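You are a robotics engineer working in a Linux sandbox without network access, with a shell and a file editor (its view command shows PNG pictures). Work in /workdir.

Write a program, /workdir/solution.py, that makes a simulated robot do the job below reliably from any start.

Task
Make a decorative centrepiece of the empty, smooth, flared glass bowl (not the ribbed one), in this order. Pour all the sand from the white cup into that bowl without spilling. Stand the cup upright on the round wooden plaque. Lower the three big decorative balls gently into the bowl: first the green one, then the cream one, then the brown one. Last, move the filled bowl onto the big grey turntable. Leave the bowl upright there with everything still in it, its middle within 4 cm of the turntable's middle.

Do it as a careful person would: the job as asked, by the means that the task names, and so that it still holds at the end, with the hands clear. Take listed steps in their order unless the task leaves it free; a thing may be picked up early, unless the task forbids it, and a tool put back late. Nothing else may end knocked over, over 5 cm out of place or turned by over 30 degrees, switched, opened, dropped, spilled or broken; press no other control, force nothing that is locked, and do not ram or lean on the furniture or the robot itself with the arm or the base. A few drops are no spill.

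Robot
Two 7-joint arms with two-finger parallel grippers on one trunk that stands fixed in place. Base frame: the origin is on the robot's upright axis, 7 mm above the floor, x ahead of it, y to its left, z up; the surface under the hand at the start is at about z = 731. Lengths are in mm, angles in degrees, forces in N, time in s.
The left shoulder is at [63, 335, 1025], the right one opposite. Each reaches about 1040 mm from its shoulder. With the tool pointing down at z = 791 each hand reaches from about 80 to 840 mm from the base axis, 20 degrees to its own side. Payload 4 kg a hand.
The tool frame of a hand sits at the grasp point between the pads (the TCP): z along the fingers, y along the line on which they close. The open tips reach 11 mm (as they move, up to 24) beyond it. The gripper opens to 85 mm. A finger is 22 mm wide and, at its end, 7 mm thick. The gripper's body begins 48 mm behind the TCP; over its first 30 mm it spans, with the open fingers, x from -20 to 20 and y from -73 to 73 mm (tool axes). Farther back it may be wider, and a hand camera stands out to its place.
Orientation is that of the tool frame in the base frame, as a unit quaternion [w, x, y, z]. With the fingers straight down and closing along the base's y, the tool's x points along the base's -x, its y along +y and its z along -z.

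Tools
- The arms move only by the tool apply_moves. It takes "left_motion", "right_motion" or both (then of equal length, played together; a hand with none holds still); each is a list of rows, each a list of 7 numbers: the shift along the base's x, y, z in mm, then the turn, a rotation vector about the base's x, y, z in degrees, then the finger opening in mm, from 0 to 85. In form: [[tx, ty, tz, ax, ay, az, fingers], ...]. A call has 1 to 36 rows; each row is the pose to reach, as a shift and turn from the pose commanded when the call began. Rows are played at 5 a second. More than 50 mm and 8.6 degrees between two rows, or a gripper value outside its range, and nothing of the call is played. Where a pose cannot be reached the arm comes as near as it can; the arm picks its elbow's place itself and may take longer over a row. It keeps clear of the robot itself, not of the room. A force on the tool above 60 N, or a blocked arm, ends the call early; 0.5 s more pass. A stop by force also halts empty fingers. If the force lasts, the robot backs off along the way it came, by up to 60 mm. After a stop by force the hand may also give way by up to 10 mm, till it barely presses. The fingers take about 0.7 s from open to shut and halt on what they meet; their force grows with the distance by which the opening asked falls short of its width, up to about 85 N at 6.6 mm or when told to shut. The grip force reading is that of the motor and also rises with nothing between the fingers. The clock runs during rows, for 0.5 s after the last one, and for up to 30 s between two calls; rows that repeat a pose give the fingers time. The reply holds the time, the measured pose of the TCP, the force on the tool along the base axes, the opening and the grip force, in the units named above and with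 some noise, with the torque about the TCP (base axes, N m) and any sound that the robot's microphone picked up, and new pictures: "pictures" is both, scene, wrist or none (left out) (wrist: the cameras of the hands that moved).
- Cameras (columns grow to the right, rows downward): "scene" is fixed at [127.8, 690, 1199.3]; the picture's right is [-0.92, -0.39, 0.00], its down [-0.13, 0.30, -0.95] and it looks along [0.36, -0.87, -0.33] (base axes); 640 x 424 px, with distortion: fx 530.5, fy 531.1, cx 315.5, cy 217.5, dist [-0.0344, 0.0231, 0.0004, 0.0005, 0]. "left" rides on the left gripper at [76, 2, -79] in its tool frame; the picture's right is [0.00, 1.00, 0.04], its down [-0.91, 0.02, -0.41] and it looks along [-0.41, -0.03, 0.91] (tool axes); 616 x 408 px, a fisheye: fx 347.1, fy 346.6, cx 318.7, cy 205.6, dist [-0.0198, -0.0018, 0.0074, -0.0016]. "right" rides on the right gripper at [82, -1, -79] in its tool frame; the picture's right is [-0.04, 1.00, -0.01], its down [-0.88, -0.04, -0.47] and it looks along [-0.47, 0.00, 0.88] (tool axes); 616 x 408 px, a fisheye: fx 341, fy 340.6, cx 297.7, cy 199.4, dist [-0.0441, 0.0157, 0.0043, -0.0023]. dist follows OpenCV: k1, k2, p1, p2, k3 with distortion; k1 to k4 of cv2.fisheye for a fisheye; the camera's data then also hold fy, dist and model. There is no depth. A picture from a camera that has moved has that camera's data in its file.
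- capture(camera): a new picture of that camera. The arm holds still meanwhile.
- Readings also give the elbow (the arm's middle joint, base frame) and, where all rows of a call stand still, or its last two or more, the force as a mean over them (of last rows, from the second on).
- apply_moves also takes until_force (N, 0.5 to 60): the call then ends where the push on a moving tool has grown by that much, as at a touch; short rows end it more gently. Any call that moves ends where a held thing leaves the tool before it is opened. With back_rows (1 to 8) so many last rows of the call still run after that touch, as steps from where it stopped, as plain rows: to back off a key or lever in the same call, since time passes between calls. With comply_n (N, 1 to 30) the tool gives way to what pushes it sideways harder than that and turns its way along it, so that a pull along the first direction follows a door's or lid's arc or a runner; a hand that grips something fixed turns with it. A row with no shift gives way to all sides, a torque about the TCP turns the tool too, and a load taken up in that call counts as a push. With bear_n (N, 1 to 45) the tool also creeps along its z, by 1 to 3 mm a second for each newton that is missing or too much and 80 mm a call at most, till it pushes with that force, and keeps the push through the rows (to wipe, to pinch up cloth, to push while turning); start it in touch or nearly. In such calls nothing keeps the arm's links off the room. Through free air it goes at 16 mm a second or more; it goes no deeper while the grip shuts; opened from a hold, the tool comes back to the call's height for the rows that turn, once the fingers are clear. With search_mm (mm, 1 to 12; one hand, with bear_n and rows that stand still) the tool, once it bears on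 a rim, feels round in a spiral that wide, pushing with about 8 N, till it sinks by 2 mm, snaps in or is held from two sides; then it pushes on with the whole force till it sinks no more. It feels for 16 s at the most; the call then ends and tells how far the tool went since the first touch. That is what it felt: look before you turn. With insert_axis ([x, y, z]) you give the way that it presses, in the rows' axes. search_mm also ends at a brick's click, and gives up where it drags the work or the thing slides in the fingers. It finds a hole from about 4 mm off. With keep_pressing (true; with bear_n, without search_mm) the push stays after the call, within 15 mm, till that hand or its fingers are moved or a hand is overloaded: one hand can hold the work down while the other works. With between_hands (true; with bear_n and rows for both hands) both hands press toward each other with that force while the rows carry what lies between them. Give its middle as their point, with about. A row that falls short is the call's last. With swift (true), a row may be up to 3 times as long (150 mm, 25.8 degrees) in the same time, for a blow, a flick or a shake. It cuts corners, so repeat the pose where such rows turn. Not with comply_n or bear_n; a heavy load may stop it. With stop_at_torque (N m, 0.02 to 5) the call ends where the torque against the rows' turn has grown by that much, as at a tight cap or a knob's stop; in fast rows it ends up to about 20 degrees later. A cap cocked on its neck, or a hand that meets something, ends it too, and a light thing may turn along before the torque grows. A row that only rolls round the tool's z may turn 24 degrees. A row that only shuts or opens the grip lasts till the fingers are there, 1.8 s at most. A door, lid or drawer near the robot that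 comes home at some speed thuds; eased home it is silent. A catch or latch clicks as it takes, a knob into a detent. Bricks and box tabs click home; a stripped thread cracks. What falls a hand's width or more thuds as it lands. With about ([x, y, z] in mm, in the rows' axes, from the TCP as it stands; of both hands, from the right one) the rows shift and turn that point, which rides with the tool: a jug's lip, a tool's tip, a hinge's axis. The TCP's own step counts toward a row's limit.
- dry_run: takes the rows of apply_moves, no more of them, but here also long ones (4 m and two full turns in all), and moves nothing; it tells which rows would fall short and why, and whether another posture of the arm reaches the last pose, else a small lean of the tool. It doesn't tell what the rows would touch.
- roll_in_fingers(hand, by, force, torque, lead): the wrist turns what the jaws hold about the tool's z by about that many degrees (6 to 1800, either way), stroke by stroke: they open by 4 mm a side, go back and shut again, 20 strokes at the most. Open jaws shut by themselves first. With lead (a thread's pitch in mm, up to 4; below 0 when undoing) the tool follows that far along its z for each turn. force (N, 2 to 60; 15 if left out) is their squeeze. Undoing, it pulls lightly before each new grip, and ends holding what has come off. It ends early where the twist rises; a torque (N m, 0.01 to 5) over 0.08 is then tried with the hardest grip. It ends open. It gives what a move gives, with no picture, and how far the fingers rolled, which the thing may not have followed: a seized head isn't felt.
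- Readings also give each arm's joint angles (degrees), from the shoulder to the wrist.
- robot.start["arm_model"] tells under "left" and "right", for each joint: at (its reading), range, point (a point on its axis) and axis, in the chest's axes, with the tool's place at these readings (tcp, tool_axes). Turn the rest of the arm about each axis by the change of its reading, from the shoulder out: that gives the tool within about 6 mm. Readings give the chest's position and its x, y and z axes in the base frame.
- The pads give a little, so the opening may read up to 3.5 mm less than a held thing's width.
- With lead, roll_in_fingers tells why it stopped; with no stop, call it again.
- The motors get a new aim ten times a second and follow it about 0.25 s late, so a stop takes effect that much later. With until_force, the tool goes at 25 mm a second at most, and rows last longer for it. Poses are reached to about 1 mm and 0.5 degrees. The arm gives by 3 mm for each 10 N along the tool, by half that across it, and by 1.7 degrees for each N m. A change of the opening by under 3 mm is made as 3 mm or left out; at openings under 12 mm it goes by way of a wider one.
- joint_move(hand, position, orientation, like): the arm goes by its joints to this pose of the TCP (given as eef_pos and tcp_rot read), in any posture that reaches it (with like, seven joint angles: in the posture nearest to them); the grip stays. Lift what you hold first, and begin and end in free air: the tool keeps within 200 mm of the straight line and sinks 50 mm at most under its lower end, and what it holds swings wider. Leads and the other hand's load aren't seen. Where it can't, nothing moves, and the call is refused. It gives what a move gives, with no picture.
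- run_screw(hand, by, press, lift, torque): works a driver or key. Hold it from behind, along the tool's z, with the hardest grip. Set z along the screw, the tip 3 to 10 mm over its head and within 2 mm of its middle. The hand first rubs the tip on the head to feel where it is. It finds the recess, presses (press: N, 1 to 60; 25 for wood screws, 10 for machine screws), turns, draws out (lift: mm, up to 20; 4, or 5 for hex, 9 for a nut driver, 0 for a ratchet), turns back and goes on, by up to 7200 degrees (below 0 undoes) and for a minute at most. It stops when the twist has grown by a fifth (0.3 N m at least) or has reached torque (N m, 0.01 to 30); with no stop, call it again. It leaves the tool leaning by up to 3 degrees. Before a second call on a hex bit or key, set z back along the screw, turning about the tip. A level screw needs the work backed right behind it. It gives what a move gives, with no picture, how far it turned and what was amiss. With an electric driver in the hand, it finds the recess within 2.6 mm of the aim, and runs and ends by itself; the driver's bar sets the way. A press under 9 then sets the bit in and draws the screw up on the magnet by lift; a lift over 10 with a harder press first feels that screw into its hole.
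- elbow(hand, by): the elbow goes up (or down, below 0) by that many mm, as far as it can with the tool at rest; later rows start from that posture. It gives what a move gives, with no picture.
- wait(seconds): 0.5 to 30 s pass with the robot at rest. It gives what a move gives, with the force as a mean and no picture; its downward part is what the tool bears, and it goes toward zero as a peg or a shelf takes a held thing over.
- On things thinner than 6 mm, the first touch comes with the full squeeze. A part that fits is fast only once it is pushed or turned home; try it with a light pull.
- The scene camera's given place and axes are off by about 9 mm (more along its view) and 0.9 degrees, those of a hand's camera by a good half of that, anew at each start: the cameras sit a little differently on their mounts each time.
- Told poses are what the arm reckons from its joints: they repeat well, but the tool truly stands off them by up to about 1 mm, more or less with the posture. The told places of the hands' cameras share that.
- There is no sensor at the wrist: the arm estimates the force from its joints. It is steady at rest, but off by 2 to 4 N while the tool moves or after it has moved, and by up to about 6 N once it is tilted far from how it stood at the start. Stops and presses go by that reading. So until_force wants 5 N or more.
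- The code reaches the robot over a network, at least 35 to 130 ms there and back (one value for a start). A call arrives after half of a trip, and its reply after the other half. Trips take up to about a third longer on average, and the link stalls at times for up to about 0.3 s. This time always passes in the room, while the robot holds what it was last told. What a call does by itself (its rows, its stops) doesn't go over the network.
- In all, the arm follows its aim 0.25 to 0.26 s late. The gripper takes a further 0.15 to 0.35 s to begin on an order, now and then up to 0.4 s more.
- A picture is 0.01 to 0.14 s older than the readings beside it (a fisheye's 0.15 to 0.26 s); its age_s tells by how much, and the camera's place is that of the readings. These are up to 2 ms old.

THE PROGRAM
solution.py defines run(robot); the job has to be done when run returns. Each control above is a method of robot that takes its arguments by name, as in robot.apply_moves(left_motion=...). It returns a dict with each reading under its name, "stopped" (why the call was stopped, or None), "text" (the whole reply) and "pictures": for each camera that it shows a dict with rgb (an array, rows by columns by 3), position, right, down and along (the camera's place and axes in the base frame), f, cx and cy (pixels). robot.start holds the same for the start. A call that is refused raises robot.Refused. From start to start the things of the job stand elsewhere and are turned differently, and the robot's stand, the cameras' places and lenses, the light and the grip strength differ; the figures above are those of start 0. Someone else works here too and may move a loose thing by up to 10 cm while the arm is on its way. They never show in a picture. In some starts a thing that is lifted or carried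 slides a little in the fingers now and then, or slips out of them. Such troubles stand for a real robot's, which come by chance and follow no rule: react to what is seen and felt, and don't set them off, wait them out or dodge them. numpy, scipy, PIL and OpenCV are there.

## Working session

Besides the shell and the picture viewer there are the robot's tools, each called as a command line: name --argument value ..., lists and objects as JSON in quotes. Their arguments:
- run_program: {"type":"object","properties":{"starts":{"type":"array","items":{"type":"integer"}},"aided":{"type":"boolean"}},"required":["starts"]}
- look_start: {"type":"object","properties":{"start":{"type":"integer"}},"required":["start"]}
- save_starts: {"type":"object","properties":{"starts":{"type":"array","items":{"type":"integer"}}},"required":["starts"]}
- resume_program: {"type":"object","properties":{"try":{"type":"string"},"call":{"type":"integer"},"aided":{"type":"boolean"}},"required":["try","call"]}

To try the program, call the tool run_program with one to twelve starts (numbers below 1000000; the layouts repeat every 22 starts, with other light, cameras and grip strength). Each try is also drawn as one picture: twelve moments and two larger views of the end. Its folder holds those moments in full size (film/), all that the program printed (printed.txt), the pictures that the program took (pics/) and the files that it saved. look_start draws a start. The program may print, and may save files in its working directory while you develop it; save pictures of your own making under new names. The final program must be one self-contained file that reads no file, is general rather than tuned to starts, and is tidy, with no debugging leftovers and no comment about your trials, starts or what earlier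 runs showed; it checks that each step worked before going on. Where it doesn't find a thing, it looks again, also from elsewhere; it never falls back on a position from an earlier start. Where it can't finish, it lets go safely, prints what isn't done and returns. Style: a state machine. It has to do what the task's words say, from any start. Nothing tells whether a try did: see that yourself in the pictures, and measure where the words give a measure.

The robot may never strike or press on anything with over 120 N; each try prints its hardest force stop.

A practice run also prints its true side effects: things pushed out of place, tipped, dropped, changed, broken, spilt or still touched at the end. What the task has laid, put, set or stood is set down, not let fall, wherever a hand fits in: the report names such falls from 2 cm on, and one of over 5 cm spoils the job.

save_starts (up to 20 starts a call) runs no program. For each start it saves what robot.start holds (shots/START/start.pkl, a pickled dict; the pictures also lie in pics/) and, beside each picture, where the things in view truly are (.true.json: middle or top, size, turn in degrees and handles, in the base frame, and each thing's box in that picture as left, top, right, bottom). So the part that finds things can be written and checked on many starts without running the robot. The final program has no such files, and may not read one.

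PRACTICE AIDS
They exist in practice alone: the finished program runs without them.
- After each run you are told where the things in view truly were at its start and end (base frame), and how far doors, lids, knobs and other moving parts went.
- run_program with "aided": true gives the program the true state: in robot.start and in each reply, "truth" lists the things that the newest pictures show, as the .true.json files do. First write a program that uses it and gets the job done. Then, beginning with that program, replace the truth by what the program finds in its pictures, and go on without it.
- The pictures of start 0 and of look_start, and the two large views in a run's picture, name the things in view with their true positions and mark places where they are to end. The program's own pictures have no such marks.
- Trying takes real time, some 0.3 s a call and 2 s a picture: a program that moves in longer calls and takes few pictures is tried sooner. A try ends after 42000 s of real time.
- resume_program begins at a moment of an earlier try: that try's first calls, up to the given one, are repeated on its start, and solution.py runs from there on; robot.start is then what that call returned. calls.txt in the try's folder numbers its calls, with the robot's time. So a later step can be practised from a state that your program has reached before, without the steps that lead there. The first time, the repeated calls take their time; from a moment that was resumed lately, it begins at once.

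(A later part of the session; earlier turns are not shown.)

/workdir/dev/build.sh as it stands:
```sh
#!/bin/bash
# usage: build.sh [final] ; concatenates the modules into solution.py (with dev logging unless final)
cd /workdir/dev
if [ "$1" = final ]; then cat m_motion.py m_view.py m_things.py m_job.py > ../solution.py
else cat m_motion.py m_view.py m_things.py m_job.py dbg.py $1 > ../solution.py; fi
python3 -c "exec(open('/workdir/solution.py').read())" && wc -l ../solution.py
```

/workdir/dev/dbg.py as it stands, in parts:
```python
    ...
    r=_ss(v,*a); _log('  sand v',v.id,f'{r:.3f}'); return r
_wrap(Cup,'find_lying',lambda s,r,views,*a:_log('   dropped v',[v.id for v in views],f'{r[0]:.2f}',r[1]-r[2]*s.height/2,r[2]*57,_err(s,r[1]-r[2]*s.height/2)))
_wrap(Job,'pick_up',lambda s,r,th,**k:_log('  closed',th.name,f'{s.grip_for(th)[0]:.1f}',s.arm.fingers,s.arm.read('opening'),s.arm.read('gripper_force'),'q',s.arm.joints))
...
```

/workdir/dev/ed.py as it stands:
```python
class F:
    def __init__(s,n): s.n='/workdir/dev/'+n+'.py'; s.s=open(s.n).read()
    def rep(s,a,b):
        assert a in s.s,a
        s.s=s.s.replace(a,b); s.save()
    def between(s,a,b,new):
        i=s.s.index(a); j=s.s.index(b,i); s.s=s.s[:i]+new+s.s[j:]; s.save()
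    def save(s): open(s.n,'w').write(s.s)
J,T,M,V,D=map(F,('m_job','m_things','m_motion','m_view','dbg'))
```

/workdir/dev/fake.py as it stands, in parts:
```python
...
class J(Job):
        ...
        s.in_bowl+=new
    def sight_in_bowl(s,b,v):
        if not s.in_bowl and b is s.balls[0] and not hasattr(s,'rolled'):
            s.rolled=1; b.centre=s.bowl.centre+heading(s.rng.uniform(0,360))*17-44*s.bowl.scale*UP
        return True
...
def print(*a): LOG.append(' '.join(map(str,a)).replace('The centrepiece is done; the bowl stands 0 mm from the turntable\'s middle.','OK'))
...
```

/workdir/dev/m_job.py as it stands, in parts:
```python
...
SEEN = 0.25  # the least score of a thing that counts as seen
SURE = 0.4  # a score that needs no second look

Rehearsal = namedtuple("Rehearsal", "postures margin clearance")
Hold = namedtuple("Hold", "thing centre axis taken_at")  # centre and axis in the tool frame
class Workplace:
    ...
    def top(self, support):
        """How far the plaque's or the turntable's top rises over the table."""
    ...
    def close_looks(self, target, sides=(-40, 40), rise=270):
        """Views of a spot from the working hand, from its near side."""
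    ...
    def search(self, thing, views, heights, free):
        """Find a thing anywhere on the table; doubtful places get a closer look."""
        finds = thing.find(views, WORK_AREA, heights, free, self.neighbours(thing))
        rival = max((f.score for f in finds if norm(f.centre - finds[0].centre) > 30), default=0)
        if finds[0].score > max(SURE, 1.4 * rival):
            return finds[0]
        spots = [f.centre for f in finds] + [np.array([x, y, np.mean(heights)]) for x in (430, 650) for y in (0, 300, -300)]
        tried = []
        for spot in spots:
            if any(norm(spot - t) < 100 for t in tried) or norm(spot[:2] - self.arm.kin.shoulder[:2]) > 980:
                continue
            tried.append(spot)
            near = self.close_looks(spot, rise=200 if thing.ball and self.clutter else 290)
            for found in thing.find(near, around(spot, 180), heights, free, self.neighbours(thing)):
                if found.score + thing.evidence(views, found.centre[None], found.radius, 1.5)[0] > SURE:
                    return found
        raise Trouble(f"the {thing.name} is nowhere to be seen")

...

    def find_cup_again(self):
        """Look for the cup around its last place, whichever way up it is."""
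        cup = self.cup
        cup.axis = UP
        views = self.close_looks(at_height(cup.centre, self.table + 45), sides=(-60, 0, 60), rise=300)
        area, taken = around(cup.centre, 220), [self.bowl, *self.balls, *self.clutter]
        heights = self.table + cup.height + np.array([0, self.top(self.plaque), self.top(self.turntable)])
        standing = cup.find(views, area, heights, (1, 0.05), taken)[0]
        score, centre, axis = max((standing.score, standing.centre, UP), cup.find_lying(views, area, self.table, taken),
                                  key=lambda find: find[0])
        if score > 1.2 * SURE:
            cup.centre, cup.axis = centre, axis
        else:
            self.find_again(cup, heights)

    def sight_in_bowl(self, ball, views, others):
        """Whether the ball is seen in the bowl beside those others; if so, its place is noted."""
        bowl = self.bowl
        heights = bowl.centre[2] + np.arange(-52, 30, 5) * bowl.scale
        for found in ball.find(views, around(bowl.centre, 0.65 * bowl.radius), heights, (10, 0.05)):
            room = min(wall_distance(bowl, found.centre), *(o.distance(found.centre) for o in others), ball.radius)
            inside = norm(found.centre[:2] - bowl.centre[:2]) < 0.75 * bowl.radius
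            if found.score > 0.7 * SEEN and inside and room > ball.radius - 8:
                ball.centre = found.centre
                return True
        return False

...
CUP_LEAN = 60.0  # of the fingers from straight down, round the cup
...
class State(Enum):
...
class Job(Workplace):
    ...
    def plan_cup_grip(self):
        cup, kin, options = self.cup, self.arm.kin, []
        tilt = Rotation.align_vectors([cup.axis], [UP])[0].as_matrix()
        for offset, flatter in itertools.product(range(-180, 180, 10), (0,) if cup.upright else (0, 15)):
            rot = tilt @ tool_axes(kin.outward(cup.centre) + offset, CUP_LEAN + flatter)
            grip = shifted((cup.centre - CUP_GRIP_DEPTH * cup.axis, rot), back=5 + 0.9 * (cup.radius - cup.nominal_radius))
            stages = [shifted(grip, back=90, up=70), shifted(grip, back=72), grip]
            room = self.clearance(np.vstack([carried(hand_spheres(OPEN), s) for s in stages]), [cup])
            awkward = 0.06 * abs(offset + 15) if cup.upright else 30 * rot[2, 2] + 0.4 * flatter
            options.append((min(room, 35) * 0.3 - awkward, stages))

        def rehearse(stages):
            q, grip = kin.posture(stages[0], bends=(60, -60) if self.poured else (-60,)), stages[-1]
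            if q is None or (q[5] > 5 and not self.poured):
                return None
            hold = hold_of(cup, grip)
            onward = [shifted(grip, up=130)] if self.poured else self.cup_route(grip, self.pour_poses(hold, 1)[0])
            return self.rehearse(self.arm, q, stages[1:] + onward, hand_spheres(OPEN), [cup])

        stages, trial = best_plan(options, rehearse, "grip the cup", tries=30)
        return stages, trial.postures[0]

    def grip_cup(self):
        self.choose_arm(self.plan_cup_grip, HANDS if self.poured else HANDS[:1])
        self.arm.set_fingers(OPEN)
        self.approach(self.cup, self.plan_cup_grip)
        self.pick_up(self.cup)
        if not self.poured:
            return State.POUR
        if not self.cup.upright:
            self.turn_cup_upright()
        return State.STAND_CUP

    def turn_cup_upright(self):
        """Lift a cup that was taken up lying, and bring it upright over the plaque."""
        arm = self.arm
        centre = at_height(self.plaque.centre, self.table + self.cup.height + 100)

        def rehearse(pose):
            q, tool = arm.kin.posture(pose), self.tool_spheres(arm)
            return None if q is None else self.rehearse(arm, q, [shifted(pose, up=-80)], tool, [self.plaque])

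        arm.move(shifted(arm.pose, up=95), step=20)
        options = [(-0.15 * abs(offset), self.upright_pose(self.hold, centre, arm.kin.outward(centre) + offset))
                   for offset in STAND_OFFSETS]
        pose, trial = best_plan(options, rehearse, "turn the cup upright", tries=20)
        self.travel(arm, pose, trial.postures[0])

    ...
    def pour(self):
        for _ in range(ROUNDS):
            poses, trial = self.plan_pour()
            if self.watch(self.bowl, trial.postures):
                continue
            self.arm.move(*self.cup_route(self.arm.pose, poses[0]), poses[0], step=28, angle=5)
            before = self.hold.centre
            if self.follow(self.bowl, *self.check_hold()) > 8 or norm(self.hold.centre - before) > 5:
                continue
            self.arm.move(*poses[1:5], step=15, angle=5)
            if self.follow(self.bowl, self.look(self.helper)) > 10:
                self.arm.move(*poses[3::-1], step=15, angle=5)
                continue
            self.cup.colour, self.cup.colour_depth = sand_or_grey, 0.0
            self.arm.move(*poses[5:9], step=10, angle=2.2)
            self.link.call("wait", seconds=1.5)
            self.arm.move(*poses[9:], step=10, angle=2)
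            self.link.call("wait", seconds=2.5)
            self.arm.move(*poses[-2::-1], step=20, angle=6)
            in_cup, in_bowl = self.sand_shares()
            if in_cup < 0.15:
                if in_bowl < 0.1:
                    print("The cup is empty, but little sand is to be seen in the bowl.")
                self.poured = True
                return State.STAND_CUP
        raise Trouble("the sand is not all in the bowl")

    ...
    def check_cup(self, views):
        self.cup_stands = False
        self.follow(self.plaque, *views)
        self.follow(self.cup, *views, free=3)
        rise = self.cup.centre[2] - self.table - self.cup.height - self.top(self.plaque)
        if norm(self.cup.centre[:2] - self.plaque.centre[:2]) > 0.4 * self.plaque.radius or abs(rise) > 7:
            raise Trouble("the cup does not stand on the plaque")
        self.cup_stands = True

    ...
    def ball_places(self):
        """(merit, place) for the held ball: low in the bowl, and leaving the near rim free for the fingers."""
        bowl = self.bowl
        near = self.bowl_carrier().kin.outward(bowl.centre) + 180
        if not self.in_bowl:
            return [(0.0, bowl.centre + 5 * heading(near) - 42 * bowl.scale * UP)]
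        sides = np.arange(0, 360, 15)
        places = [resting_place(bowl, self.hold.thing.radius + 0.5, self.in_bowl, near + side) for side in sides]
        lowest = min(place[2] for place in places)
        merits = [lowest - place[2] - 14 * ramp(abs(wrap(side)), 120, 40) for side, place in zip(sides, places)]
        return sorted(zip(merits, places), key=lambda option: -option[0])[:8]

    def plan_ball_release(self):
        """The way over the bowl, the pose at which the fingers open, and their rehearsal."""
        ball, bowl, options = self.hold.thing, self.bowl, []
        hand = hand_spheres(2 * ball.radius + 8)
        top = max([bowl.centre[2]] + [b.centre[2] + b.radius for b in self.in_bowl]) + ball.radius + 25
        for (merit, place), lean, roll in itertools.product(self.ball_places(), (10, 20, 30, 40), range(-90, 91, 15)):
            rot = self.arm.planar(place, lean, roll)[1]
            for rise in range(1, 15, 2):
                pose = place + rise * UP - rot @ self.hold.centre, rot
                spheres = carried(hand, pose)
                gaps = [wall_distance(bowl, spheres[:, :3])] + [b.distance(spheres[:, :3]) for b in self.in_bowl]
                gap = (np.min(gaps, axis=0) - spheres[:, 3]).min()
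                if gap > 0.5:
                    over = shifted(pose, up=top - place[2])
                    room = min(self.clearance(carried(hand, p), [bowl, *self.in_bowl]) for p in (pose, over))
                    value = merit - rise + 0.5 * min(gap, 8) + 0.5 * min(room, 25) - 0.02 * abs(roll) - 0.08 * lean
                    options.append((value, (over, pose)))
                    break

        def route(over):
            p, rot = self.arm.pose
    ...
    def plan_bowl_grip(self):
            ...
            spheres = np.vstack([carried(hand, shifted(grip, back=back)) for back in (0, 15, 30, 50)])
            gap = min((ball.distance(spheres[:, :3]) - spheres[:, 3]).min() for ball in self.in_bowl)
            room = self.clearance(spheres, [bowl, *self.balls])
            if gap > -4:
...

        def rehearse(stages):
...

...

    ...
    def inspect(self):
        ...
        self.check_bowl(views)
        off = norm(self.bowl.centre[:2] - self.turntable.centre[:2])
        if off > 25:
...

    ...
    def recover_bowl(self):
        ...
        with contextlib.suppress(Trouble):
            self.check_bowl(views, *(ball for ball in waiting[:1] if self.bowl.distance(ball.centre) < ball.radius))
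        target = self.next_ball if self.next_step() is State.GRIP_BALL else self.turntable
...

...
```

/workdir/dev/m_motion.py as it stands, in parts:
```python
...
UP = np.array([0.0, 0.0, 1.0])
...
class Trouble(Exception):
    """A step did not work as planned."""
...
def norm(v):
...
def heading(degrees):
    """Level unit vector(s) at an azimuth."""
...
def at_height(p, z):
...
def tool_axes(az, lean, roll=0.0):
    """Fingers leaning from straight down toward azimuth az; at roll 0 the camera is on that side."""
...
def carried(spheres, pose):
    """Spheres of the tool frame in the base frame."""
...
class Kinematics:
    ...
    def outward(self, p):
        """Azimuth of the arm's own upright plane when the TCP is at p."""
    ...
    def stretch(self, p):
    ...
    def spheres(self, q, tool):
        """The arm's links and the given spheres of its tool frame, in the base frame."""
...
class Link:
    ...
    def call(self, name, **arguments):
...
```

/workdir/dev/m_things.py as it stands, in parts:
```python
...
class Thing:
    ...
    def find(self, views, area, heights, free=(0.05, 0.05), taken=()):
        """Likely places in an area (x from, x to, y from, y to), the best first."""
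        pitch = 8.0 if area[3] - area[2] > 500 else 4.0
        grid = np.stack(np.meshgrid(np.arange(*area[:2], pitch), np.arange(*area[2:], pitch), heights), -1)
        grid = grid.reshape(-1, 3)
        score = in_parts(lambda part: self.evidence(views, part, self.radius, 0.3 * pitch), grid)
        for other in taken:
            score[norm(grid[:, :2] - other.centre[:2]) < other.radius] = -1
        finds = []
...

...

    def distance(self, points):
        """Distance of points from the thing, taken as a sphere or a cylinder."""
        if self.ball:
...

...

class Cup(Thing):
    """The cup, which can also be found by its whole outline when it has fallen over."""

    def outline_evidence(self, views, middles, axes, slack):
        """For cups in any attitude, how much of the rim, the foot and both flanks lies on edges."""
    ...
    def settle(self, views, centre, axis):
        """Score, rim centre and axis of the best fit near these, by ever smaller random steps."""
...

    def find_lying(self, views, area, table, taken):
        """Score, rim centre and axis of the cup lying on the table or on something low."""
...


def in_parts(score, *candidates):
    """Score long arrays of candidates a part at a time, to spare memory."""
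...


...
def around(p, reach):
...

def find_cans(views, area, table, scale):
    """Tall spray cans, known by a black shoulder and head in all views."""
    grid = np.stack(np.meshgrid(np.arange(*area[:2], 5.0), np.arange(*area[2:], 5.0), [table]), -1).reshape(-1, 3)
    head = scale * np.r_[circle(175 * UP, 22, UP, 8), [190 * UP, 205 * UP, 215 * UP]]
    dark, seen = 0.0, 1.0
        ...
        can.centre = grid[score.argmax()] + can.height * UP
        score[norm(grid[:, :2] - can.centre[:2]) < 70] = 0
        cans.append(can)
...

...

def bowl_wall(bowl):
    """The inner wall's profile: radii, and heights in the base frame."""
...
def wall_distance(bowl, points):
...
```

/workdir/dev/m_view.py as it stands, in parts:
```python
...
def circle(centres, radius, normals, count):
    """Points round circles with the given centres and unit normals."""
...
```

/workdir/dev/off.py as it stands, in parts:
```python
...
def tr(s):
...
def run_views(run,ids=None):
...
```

View /workdir/v/a.png

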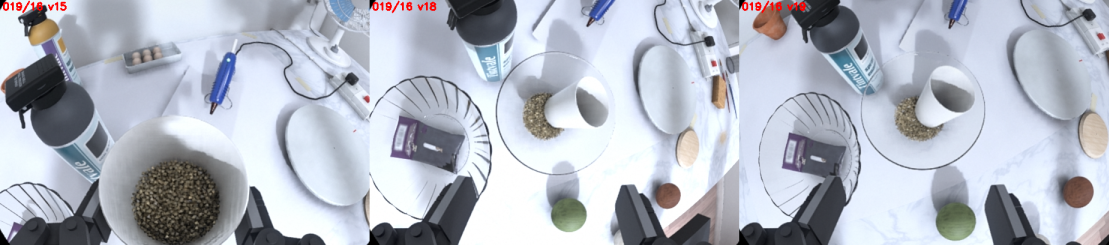

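```bash
cd /workdir/dev && python3 - <<'E'
from ed import *
T.s=T.s[:T.s.index('def bowl_wall(bowl):')].rstrip()+'\n'; T.save()
T.rep('''class Cup(Thing):''','''class Bowl(Thing):
    """The flared bowl, which is hollow."""

    def wall(self):
        """The inner wall's profile: radii, and heights in the base frame."""
        rise = np.linspace(0, 1, 46)
        radii = np.interp(rise, [0, 0.28, 0.55, 0.79, 1], [32, 44, 55, 68, 85.5]) * self.scale
        return radii, self.centre[2] - (1 - rise) * self.height

    def distance(self, points):
        """Distance of points from the wall; below 0 under its overhang."""
        radii, heights = self.wall()
        across = self.across(points)
        distance = np.hypot(across[..., None] - radii, points[..., 2:] - heights).min(-1)
        outside = (points[..., 2] < heights[-1]) & (across > np.interp(points[..., 2], heights, radii))
        return np.where(outside & (across < radii[-1]), -distance, distance)

    def resting_place(self, radius, others, direction):
        """The lowest place for a ball on that side, against the wall and the other balls."""
        radii, heights = self.wall()
        offsets = np.arange(10, 0.75 * self.radius)
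        places = self.centre + offsets[:, None] * heading(direction)
        room = radius ** 2 - (radii - offsets[:, None]) ** 2
        places[:, 2] = np.where(room > 0, heights + np.sqrt(np.abs(room)), heights[0]).max(1)
        for other in others:
            room = (radius + other.radius) ** 2 - other.across(places) ** 2
            places[:, 2] = np.maximum(places[:, 2], np.where(room > 0, other.centre[2] + np.sqrt(np.abs(room)), 0))
        return places[places[:, 2].argmin()]


class Cup(Thing):''')
T.rep('''    def distance(self, points):
        """Distance of points from the thing, taken''','''    def across(self, points):
        """Level distance of points from the thing's centre."""
        return norm(points[..., :2] - self.centre[:2])

    def distance(self, points):
        """Distance of points from the thing, taken''')
T.rep('score[norm(grid[:, :2] - other.centre[:2]) < other.radius] = -1','score[other.across(grid) < other.radius] = -1')
T.rep('score[norm(grid[:, :2] - can.centre[:2]) < 70] = 0','score[can.across(grid) < 70] = 0')
T.between('''    def find_lying(''','''def in_parts(''','''    def best_attitude(self, views, places, attitudes):
        """Score, rim centre and axis of the best fit near any of these middles and axes."""
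        middles, axes = np.repeat(places, len(attitudes), 0), np.tile(attitudes, (len(places), 1))
        score = in_parts(lambda *part: self.outline_evidence(views, *part, 3.0), middles, axes)
        finds = []
        for _ in range(12):
            middle, axis = middles[score.argmax()], axes[score.argmax()]
            score[(norm(middles - middle) < 25) & (axes @ axis > 0.8)] = -1
            finds.append(self.settle(views, middle + axis * self.height / 2, axis))
        return max(finds, key=lambda find: find[0])

    def find_lying(self, views, area, table, taken):
        """The cup on its side, on the table or on something low."""
        places = grid_in(area, 8.0, table + np.array([36, 52]))
        for other in taken:
            places = places[other.across(places) > other.radius + 15]
        return self.best_attitude(views, places, heading(np.arange(0, 360, 15)))

    def find_in_bowl(self, views, bowl):
        places = grid_in(around(bowl.centre, 48), 8.0, bowl.centre[2] + np.arange(-36, 0, 8))
        attitudes = [circle(np.cos(tilt) * UP, np.sin(tilt), UP, 1 + int(22 * np.sin(tilt)))
                     for tilt in np.radians(np.arange(0, 121, 15))]
        return self.best_attitude(views, places[bowl.distance(places) > 20], np.vstack(attitudes))


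''')
T.rep('''        grid = np.stack(np.meshgrid(np.arange(*area[:2], pitch), np.arange(*area[2:], pitch), heights), -1)
        grid = grid.reshape(-1, 3)
''','''        grid = grid_in(area, pitch, heights)
''')
T.rep('''    grid = np.stack(np.meshgrid(np.arange(*area[:2], 5.0), np.arange(*area[2:], 5.0), [table]), -1).reshape(-1, 3)
''','''    grid = grid_in(area, 5.0, [table])
''')
T.rep('''def find_cans(''','''def grid_in(area, pitch, heights):
    return np.stack(np.meshgrid(np.arange(*area[:2], pitch), np.arange(*area[2:], pitch), heights), -1).reshape(-1, 3)


def find_cans(''')
J.between('''    def find_cup_again(self):''','''    def sight_in_bowl''','''    def find_cup_again(self):
        """Look for the cup, whichever way up it is: first around its last place, then all over the table."""
        cup, bowl = self.cup, self.bowl
        heights = self.table + cup.height + np.array([0, self.top(self.plaque), self.top(self.turntable)])
        cup.axis = UP
        for spot in [cup.centre, *LOOK_SPOTS]:
            spot = at_height(spot, self.table + 45)
            views = self.close_looks(spot, sides=(-60, 0, 60), rise=300)
            area, taken = around(spot, 220), [bowl, *self.balls, *self.clutter]
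            standing = cup.find(views, area, heights, (1, 0.05), taken)[0]
            finds = [(standing.score, standing.centre, UP), cup.find_lying(views, area, self.table, taken)]
            if self.poured and bowl.across(spot) < 150:
                finds.append(cup.find_in_bowl(views, bowl))
            score, centre, axis = max(finds, key=lambda find: find[0])
            if score > CERTAIN:
                cup.centre, cup.axis = centre, axis
                return
        raise Trouble("the cup is nowhere to be seen")

''')
J.rep('''SURE = 0.4  # a score that needs no second look
''','''SURE = 0.4  # a score that needs no second look
CERTAIN = 0.48  # a score that holds even where the thing may be any way up
''')
J.rep('''PARK = ''','''LOOK_SPOTS = [(x, y) for x in (430, 650) for y in (0, -300, 300)]
PARK = ''')
J.rep('''[np.array([x, y, np.mean(heights)]) for x in (430, 650) for y in (0, 300, -300)]''','''[at_height(spot, np.mean(heights)) for spot in LOOK_SPOTS]''')
J.rep('norm(spot[:2] - self.arm.kin.shoulder[:2]) > 980','self.arm.kin.stretch(spot) > 980')
J.rep('''            room = min(wall_distance(bowl, found.centre), *(o.distance(found.centre) for o in others), ball.radius)
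            inside = norm(found.centre[:2] - bowl.centre[:2]) < 0.75 * bowl.radius
            if found.score > 0.7 * SEEN and inside and room > ball.radius - 8:''','''            room = min(thing.distance(found.centre) for thing in (bowl, *others))
            if found.score > 0.7 * SEEN and bowl.across(found.centre) < 0.75 * bowl.radius and room > ball.radius - 8:''')
J.rep('resting_place(bowl, self.hold','bowl.resting_place(self.hold')
J.rep('''                spheres = carried(hand, pose)
                gaps = [wall_distance(bowl, spheres[:, :3])] + [b.distance(spheres[:, :3]) for b in self.in_bowl]
                gap = (np.min(gaps, axis=0) - spheres[:, 3]).min()
''','''                gap = min(thing.gap(carried(hand, pose)) for thing in (bowl, *self.in_bowl))
''')
J.rep('''gap = min((ball.distance(spheres[:, :3]) - spheres[:, 3]).min() for ball in self.in_bowl)''','''gap = min(ball.gap(spheres) for ball in self.in_bowl)''')
J.rep('if self.bowl.distance(ball.centre) < ball.radius','if self.bowl.across(ball.centre) < 130')
J.rep('norm(self.cup.centre[:2] - self.plaque.centre[:2])','self.plaque.across(self.cup.centre)')
J.rep('norm(self.bowl.centre[:2] - self.turntable.centre[:2])','self.turntable.across(self.bowl.centre)')
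J.rep('''        for offset, flatter in itertools.product(range(-180, 180, 10), (0,) if cup.upright else (0, 15)):
            rot = tilt @ tool_axes(kin.outward(cup.centre) + offset, CUP_LEAN + flatter)''','''        leans = (CUP_LEAN, 75, 40, 20) if self.poured else (CUP_LEAN,)
        for offset, lean in itertools.product(range(-180, 180, 10), leans):
            rot = tilt @ tool_axes(kin.outward(cup.centre) + offset, lean)''')
J.rep('''else 30 * rot[2, 2] + 0.4 * flatter
            options.append((min(room, 35) * 0.3 - awkward, stages))''','''else 15 * rot[2, 2]
            if room > 0:
                options.append((min(room, 8) + 0.3 * min(room, 35) - awkward - 0.1 * abs(lean - CUP_LEAN), stages))''')
J.rep('''"grip the cup", tries=30)''','''"grip the cup", tries=60)''')
J.rep('''        if not self.cup.upright:
            self.turn_cup_upright()''','''        if not self.cup.upright or self.bowl.across(self.cup.centre) < self.bowl.radius:
            self.turn_cup_upright()''')
J.rep('Lift a cup that was taken up lying, and','Lift a cup that had fallen, and')
J.rep('''            self.link.call("wait", seconds=2.5)
''','''            self.link.call("wait", seconds=2.5)
            self.poured = True
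''')
J.rep('''            if in_cup < 0.15:
''','''            self.poured = in_cup < 0.15
            if self.poured:
''')
J.rep('''                self.poured = True
                return State.STAND_CUP''','''                return State.STAND_CUP''')
D.rep("'find_lying'","'best_attitude'")
E
cat > t9.py <<'E'
from off import *
V=list(run_views('019_start16',(18,19,20)).values()); T=tr(16)
c=Cup('c',35.2,83); b=Bowl('b',86.7,91); b.centre=T['bowl'][:3]
t=time.time(); r=c.find_in_bowl(V,b); print(r[0],r[1]-r[2]*41.5,np.degrees(np.arccos(r[2][2])),time.time()-t)
for run,ids in (('013_start14',None),):
  pass
E
python3 t9.py; ./build.sh; python3 fake.py 0 'range(0,22,3)' 0 q; python3 fake2.py '[0]'
```

```text
0.49771503 [694.6  43.1 807. ] 136.99067795180625 2.128384590148926
1918 ../solution.py
0 gc:14/61 p:14/21 sco:17/23 ggb:51/42 LOWER_BALL: there is no clear way to lower the green ball into the bowl | mm 14 calls 43 looks 26 1s
3 gc:15/66 p:15/15 sco:21/28 ggb:46/37 LOWER_BALL: there is no clear way to lower the green ball into the bowl | mm 11 calls 44 looks 26 1s
6 gc:12/55 p:12/21 sco:21/27 ggb:52/40 LOWER_BALL: there is no clear way to lower the green ball into the bowl | mm 12 calls 43 looks 26 1s
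9 gc:13/55 p:13/21 sco:31/27 ggb:46/24 LOWER_BALL: there is no clear way to lower the green ball into the bowl | mm 13 calls 43 looks 26 1s
12 gc:19/63 p:19/15 sco:20/28 ggb:47/35 LOWER_BALL: there is no clear way to lower the green ball into the bowl | mm 8 calls 43 looks 26 1s
15 gc:13/55 p:13/21 sco:25/27 ggb:49/51 LOWER_BALL: there is no clear way to lower the green ball into the bowl | mm 13 calls 43 looks 26 1s
18 gc:12/59 p:12/18 sco:33/28 ggb:47/36 LOWER_BALL: there is no clear way to lower the green ball into the bowl | mm 12 calls 43 looks 26 1s
21 gc:11/52 p:11/22 sco:19/26 ggb:29/30 LOWER_BALL: there is no clear way to lower the green ball into the bowl | mm 12 calls 43 looks 26 1s
```

```bash
cd /workdir/dev && wc -l *.py && cat m_things.py
```

```text
    22 cam0.py
    86 dbg.py
    44 e1.py
    55 e2.py
    51 e3.py
    16 e4.py
     9 ed.py
    75 fake.py
    20 fake2.py
    18 hook.py
    35 kin0.py
   989 m_job.py
   300 m_motion.py
   373 m_things.py
   170 m_view.py
    30 mkhook.py
    16 mont.py
    40 off.py
     9 rp.py
    14 t1.py
    14 t2.py
    18 t3.py
    17 t4.py
    19 t5.py
    10 t6.py
    15 t7.py
    15 t8.py
     6 t9.py
    16 truth.py
     8 vw.py
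  2510 total


# ---------------------------------------------------------------- things

# Each colour test takes the tones inside and outside an outline and gives 0 to 1.

def green(t, _):
    return ramp(t.yellow, 0.1, 0.22) * ramp(t.red, 0.04, -0.03)


def brown(t, _):
    return ramp(t.red, 0.14, 0.24) * ramp(t.yellow, 0.05, 0.15)


def cream(t, outside):
    pale = ramp(t.yellow, 0.28, 0.2) * ramp(np.abs(t.red - 0.02), 0.14, 0.08) * ramp(t.light - outside.light, -0.6, -0.3)
    warmer = ramp(t.yellow - outside.yellow, -0.005, 0.035) * ramp(t.light - outside.light + 3 * t.yellow, -0.3, -0.1)
    return pale * np.maximum(warmer, 0.5 * ramp(outside.yellow - t.yellow, 0.08, 0.15))


def wood(t, _):
    return ramp(t.yellow + t.red, 0.07, 0.16) * ramp(t.red, 0.27, 0.2) * ramp(t.red, -0.04, 0.0)


def sand(t, _):
    return ramp(t.yellow, 0.07, 0.16) * ramp(t.light, -0.25, -0.5) * ramp(np.abs(t.red - 0.11), 0.17, 0.12)


def grey(t, _):
    return ramp(np.hypot(t.red, t.yellow), 0.18, 0.1) * ramp(t.light, -1.0, -0.7)


def sand_or_grey(t, _):
    return np.maximum(sand(t, _), grey(t._replace(light=t.light + 0.7), _))


def black(t, _):
    return ramp(t.light, -0.45, -0.75) * ramp(np.hypot(t.red, t.yellow), 0.22, 0.12)


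Find = namedtuple("Find", "score centre radius")


class Thing:
    """A round thing, known by a circle (its rim or top edge) or, for a ball, by its sphere.

    Nominal sizes are in mm; height is that of the circle or the ball's middle over what it stands on.
    """

    def __init__(self, name, radius, height, colour=None, ball=False, colour_depth=0.0, dark_line=False):
        self.name, self.colour, self.ball, self.dark_line = name, colour, ball, dark_line
        self.nominal_radius, self.nominal_height = radius, height
        self.radius, self.height, self.colour_depth = radius, height, colour_depth
        self.centre, self.axis = None, UP

    @property
    def scale(self):
        return self.radius / self.nominal_radius

    @property
    def upright(self):
        return self.axis[2] > 0.97

    def rescale(self, scale):
        self.radius, self.height = scale * self.nominal_radius, scale * self.nominal_height

    def outline(self, view, centres, radius, count, axis=None):
        """Pixels of the outline for each candidate centre."""
        if self.ball:
            return view.project(sphere_outline(centres, radius, view.eye, count))
        return view.project(circle(centres, radius, self.axis if axis is None else axis, count))

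    def edge_evidence(self, views, centres, radius, slack, axis=None):
        """For each candidate centre, how much of its outline lies within slack mm of an edge."""
        agreed, seen = 0.0, 0.1 * len(views)
        for view in views:
            uv = self.outline(view, centres, radius, 28 if len(centres) > 500 else 72, axis)
            along = np.roll(uv, -1, 1) - np.roll(uv, 1, 1)
            agree = view.on_edge(uv, along, slack * view.focal[0] / norm(centres - view.eye).min())
            clear = sample(view.clear, uv)
            agreed, seen = agreed + (agree * clear).mean(1), seen + clear.mean(1)
        return np.maximum(agreed, 0) / np.maximum(seen, 0.55)

    def colour_evidence(self, views, centres, radius, inner=0.7, outer=1.25):
        """For each candidate centre, how well the colour fits, judged on an inner and an outer ring."""
        agreed, seen = 0.05, 0.1
        for view in views:
            sight = unit(view.eye - centres)
            drift = self.colour_depth * radius * norm(sight[:, :2]) / np.maximum(sight[:, 2], 0.1)
            middles = centres + unit(sight * [1, 1, 0]) * np.minimum(drift, 0.55 * radius)[:, None]
            inside = self.outline(view, middles, (0.3 if self.colour_depth else inner) * radius, 12)
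            outside = self.outline(view, centres, outer * radius, 12)
            clear = sample(view.clear, inside) * ramp(drift, 1.1 * radius, 0.7 * radius)[:, None]
            agreed = agreed + (self.colour(view.tone(inside), view.tone(outside)) * clear).mean(1)
            seen = seen + clear.mean(1)
        return 0.1 + 0.9 * agreed / seen

    def evidence(self, views, centres, radius, slack):
        score = self.edge_evidence(views, centres, radius, slack)
        return score * self.colour_evidence(views, centres, radius) if self.colour else score

    def edge_points(self, view, shape, reach, axis=None):
        """Picture edges within reach mm of the outline: (pixels, their normals, weights)."""
        uv = self.outline(view, shape[:3], shape[3], 90, axis).astype(float)
        along = unit(np.roll(uv, -1, 0) - np.roll(uv, 1, 0))
        normal = along[:, ::-1] * [1, -1]
        distance, stride = norm(shape[:3] - view.eye), normal
        if self.dark_line:
            rim = circle(shape[:3], shape[3], self.axis if axis is None else axis, 90)
            stride = normal * np.maximum(1, 280 / norm(rim - view.eye))[:, None]
            distance = max(distance, 280)
        reach = max(2.0, reach * view.focal[0] / distance)
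        offsets = np.arange(-np.ceil(reach) - 3, np.ceil(reach) + 3.1, 0.5)
        grid = uv[:, None] + stride[:, None] * offsets[:, None]
        profile = np.mean([sample(view.soft, grid + k * along[:, None]) for k in (-1.5, 0, 1.5)], axis=0)
        offsets = offsets[5:-5]
        if self.dark_line:
            level = profile.mean(2)
            strength = np.maximum(level[:, :-10] + level[:, 10:] - 2 * level[:, 5:-5], 0) / 5
        else:
            strength = np.sqrt((np.gradient(profile, 0.5, axis=1) ** 2).mean(2))[:, 5:-5]
        inner = strength[:, 1:-1]
        peaks = (inner > strength[:, :-2]) & (inner >= strength[:, 2:])
        merit = peaks * np.sqrt(inner) * np.exp(-(offsets[1:-1] / reach) ** 2)
        i, k = np.arange(len(uv)), merit.argmax(1) + 1
        left, top, right = strength[i, k - 1], strength[i, k], strength[i, k + 1]
        offset = offsets[k] + np.clip(0.25 * (right - left) / np.maximum(2 * top - left - right, 1e-9), -0.5, 0.5)
        weight = ramp(top / view.grain, 1.5, 4.0) * (merit.max(1) > 0) * (sample(view.clear, grid).min(1) > 0.99)
        return uv + stride * offset[:, None], normal, weight

    def misfit(self, view, shape, points, axis=None):
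        """Robust distances of edge points from the outline."""
        uv, normal, weight = points
        pixels = np.sum((self.outline(view, shape[:3], shape[3], len(uv), axis) - uv) * normal, 1)
        pixels /= np.hypot(0.6, 0.5 * view.focal[0] / norm(shape[:3] - view.eye))
        return weight * np.sign(pixels) * np.sqrt(np.log1p(pixels ** 2))

    def fit(self, views, centre, radius, free=(0.05, 0.05), reaches=(6, 3, 2)):
        """Centre and radius that fit the edges best; free tells by how many mm height and radius may give."""
        first = np.r_[centre, radius]
        shape, give = first, np.r_[30, 30, free]
        for reach in reaches:
            points = [(v, self.edge_points(v, shape, reach)) for v in views]
            points = [(v, p) for v, p in points if p[2].any()]

            def residuals(x):
                return np.concatenate([(x - first) / give] + [self.misfit(v, x, p) for v, p in points])

            shape = descend(residuals, shape, np.full(4, 0.05))
        return shape[:3], shape[3]

    def find(self, views, area, heights, free=(0.05, 0.05), taken=()):
        """Likely places in an area (x from, x to, y from, y to), the best first."""
        pitch = 8.0 if area[3] - area[2] > 500 else 4.0
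        grid = grid_in(area, pitch, heights)
        score = in_parts(lambda part: self.evidence(views, part, self.radius, 0.3 * pitch), grid)
        for other in taken:
            score[other.across(grid) < other.radius] = -1
        finds = []
        while len(finds) < 4 and not any(score.max() < 0.4 * f.score for f in finds):
            guess = grid[score.argmax()]
            score[norm(grid - guess) < 2 * pitch + 6] = -1
            centre, radius = self.fit(views, guess, self.radius, free)
            plausible = abs(radius - self.radius) < 2 * free[1] + 1 and abs(centre[2] - guess[2]) < 2 * free[0] + 4
            finds.append(Find(plausible * self.evidence(views, centre[None], radius, 0.8)[0], centre, radius))
        return sorted(finds, key=lambda f: -f.score)

    def fit_held(self, views, pose, centre, axis):
        """Score, centre and axis (tool frame) of the thing in the hand, which may have slid along the pads."""

        def slid(slide):
            rot = Rotation.from_rotvec(slide[..., 3:], degrees=True)
            return slide[..., :3] + rot.apply(centre), rot.apply(axis)

        def placed(slide):
            middle, normal = slid(slide)
            return pose[0] + middle @ pose[1].T, normal @ pose[1].T

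        def scores(slides, slack):
            centres, axes = placed(slides)
            score = self.edge_evidence(views, centres, self.radius, slack, axes)
            return score * self.colour_evidence(views, centres, self.radius, 0.9, 1.12) if self.ball else score

        def refined(first):
            slide = first
            for reach in (2.5, 1.5, 1):
                middle, normal = placed(slide)
                points = [self.edge_points(view, np.r_[middle, self.radius], reach, normal) for view in views]

                def residuals(x):
                    middle, normal = placed(x)
                    misfits = [self.misfit(v, np.r_[middle, self.radius], p, normal) for v, p in zip(views, points)]
                    return np.concatenate([(x - first) / [2, 0.6, 2, 1.5, 1.5, 0.6], *misfits])

                slide = descend(residuals, slide, np.full(6, 0.05))
            return (scores(slide[None], 0.6)[0], *slid(slide))

        shifts = np.arange(-15, 16, 1.5)
        swings = [0] if self.ball else np.arange(-24, 25, 3)
        sags = np.arange(-6, 7, 2) if self.dark_line else [0]
        grid = np.stack(np.meshgrid(shifts, 0, shifts, sags, swings, 0), -1).reshape(-1, 6)
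        likely = in_parts(lambda part: scores(part, 1.0) * (1 - norm(part) / 100), grid)
        stay, best = refined(np.zeros(6)), refined(grid[likely.argmax()])
        return best if best[0] > 1.2 * stay[0] else stay

    def across(self, points):
        """Level distance of points from the thing's centre."""
        return norm(points[..., :2] - self.centre[:2])

    def distance(self, points):
        """Distance of points from the thing, taken as a sphere or a cylinder."""
        if self.ball:
            return norm(points - self.centre) - self.radius
        along = (points - self.centre) @ self.axis
        gaps = np.stack([norm(np.cross(points - self.centre, self.axis)) - self.radius - 1,
                         np.maximum(along - 2, -along - self.height)], -1)
        return norm(np.maximum(gaps, 0)) + np.minimum(gaps.max(-1), 0)

    def gap(self, spheres):
        return (self.distance(spheres[:, :3]) - spheres[:, 3]).min()


class Bowl(Thing):
    """The flared bowl, which is hollow."""

    def wall(self):
        """The inner wall's profile: radii, and heights in the base frame."""
        rise = np.linspace(0, 1, 46)
        radii = np.interp(rise, [0, 0.28, 0.55, 0.79, 1], [32, 44, 55, 68, 85.5]) * self.scale
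        return radii, self.centre[2] - (1 - rise) * self.height

    def distance(self, points):
        """Distance of points from the wall; below 0 under its overhang."""
        radii, heights = self.wall()
        across = self.across(points)
        distance = np.hypot(across[..., None] - radii, points[..., 2:] - heights).min(-1)
        outside = (points[..., 2] < heights[-1]) & (across > np.interp(points[..., 2], heights, radii))
        return np.where(outside & (across < radii[-1]), -distance, distance)

    def resting_place(self, radius, others, direction):
        """The lowest place for a ball on that side, against the wall and the other balls."""
        radii, heights = self.wall()
        offsets = np.arange(10, 0.75 * self.radius)
        places = self.centre + offsets[:, None] * heading(direction)
        room = radius ** 2 - (radii - offsets[:, None]) ** 2
        places[:, 2] = np.where(room > 0, heights + np.sqrt(np.abs(room)), heights[0]).max(1)
        for other in others:
            room = (radius + other.radius) ** 2 - other.across(places) ** 2
            places[:, 2] = np.maximum(places[:, 2], np.where(room > 0, other.centre[2] + np.sqrt(np.abs(room)), 0))
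        return places[places[:, 2].argmin()]


class Cup(Thing):
    """The cup, which can also be found by its whole outline when it has fallen over."""

    def outline_evidence(self, views, middles, axes, slack):
        """For cups in any attitude, how much of the rim, the foot and both flanks lies on edges."""
        count = 12 if len(middles) > 2000 else 28
        foot, half = 0.8 * self.radius, axes * self.height / 2
        taper = (self.radius - foot) / self.height
        spokes = circle(np.zeros_like(axes), 1.0, axes, count)
        agreed, seen, white = 0.0, 0.15 * len(views), 0.0
        for view in views:
            sight = view.eye - middles
            rise = np.sum(sight * axes, 1, keepdims=True)
            toward = sight - rise * axes
            cosine = np.clip((self.radius + taper * (rise - self.height / 2)) / norm(toward)[:, None], -1, 1)
            front = np.sum(spokes * unit(toward)[:, None], 2) > cosine
            lines = [((middles + half)[:, None] + self.radius * spokes, front | (rise > self.height / 2)),
                     ((middles - half)[:, None] + foot * spokes, front | (rise < -self.height / 2))]
            for side in (-1, 1):
                spoke = cosine * unit(toward) + side * np.sqrt(1 - cosine ** 2) * unit(np.cross(axes, toward))
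                ends = middles - half + foot * spoke, middles + half + self.radius * spoke
                lines.append((np.linspace(*ends, count // 2, axis=1), cosine < 1))
            for points, shown in lines:
                uv = view.project(points)
                weight = sample(view.clear, uv) * shown / (2.4 * count)
                agree = view.on_edge(uv, np.gradient(uv, axis=1), slack * view.focal[0] / np.median(norm(sight)))
                agreed, seen = agreed + (agree * weight).sum(1), seen + weight.sum(1)
            white = white + grey(view.tone(view.project(middles)), None) / len(views)
        return agreed / seen * (0.3 + 0.7 * white)

    def settle(self, views, centre, axis):
        """Score, rim centre and axis of the best fit near these, by ever smaller random steps."""
        middle, chance = centre - axis * self.height / 2, np.random.default_rng(0)
        for spread in (5, 4, 3, 2.2, 1.6, 1.1, 0.8):
            steps = np.vstack([np.zeros(6), chance.normal(scale=spread, size=(400, 6))])
            middles, axes = middle + steps[:, :3] * [1, 1, 0.6], unit(axis + steps[:, 3:] / 32)
            scores = self.outline_evidence(views, middles, axes, 0.4 + 0.45 * spread)
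            middle, axis = middles[scores.argmax()], axes[scores.argmax()]
        return scores.max(), middle + axis * self.height / 2, axis

    def best_attitude(self, views, places, attitudes):
        """Score, rim centre and axis of the best fit near any of these middles and axes."""
        middles, axes = np.repeat(places, len(attitudes), 0), np.tile(attitudes, (len(places), 1))
        score = in_parts(lambda *part: self.outline_evidence(views, *part, 3.0), middles, axes)
        finds = []
        for _ in range(12):
            middle, axis = middles[score.argmax()], axes[score.argmax()]
            score[(norm(middles - middle) < 25) & (axes @ axis > 0.8)] = -1
            finds.append(self.settle(views, middle + axis * self.height / 2, axis))
        return max(finds, key=lambda find: find[0])

    def find_lying(self, views, area, table, taken):
        """The cup on its side, on the table or on something low."""
        places = grid_in(area, 8.0, table + np.array([36, 52]))
        for other in taken:
            places = places[other.across(places) > other.radius + 15]
        return self.best_attitude(views, places, heading(np.arange(0, 360, 15)))

    def find_in_bowl(self, views, bowl):
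        places = grid_in(around(bowl.centre, 48), 8.0, bowl.centre[2] + np.arange(-36, 0, 8))
        attitudes = [circle(np.cos(tilt) * UP, np.sin(tilt), UP, 1 + int(22 * np.sin(tilt)))
                     for tilt in np.radians(np.arange(0, 121, 15))]
        return self.best_attitude(views, places[bowl.distance(places) > 20], np.vstack(attitudes))


def in_parts(score, *candidates):
    """Score long arrays of candidates a part at a time, to spare memory."""
    scores = np.empty(len(candidates[0]))
    count = 1 + len(scores) // 6000
    for i in range(count):
        scores[i::count] = score(*(array[i::count] for array in candidates))
    return scores


def descend(residuals, x, steps, rounds=5):
    """Gauss-Newton steps with numerical slopes."""
    for _ in range(rounds):
        now = residuals(x)
        slopes = np.array([(residuals(x + step) - now) / step.sum() for step in np.diag(steps)]).T
        change = np.linalg.lstsq(slopes, -now, rcond=None)[0]
        while np.sum(residuals(x + change) ** 2) > now @ now and np.abs(change / steps).max() > 0.3:
            change /= 2
        x = x + change
        if np.abs(change / steps).max() < 0.6:
            break
    return x


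def around(p, reach):
    return p[0] - reach, p[0] + reach + 1, p[1] - reach, p[1] + reach + 1


def grid_in(area, pitch, heights):
    return np.stack(np.meshgrid(np.arange(*area[:2], pitch), np.arange(*area[2:], pitch), heights), -1).reshape(-1, 3)


def find_cans(views, area, table, scale):
    """Tall spray cans, known by a black shoulder and head in all views."""
    grid = grid_in(area, 5.0, [table])
    head = scale * np.r_[circle(175 * UP, 22, UP, 8), [190 * UP, 205 * UP, 215 * UP]]
    dark, seen = 0.0, 1.0
    for view in views:
        uv = view.project(grid[:, None] + head)
        clear = sample(view.clear, uv)
        dark, seen = dark + (black(view.tone(uv), None) * clear).mean(1), seen + clear.mean(1)
    score, cans = dark / seen, []
    while score.max() > 0.6:
        can = Thing("spray can", 36, 222)
        can.rescale(scale)
        can.centre = grid[score.argmax()] + can.height * UP
        score[can.across(grid) < 70] = 0
        cans.append(can)
    return cans


def sand_share(view, centre, radius, axis=UP):
    """How much of a disc looks like sand: its colour, and the grain that it shows at this distance."""
    uv = np.vstack([view.project(circle(centre, radius * np.sqrt(u), axis, 24)) for u in np.linspace(0.02, 1, 10)])
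    level = view.soft.mean(2) + 0.03
    grain = blur(np.abs(level / blur(level, 4) - 1), 3) * norm(centre - view.eye)
    return float(np.mean(sand(view.tone(uv), None) * ramp(sample(grain, uv), 11, 19)))
```

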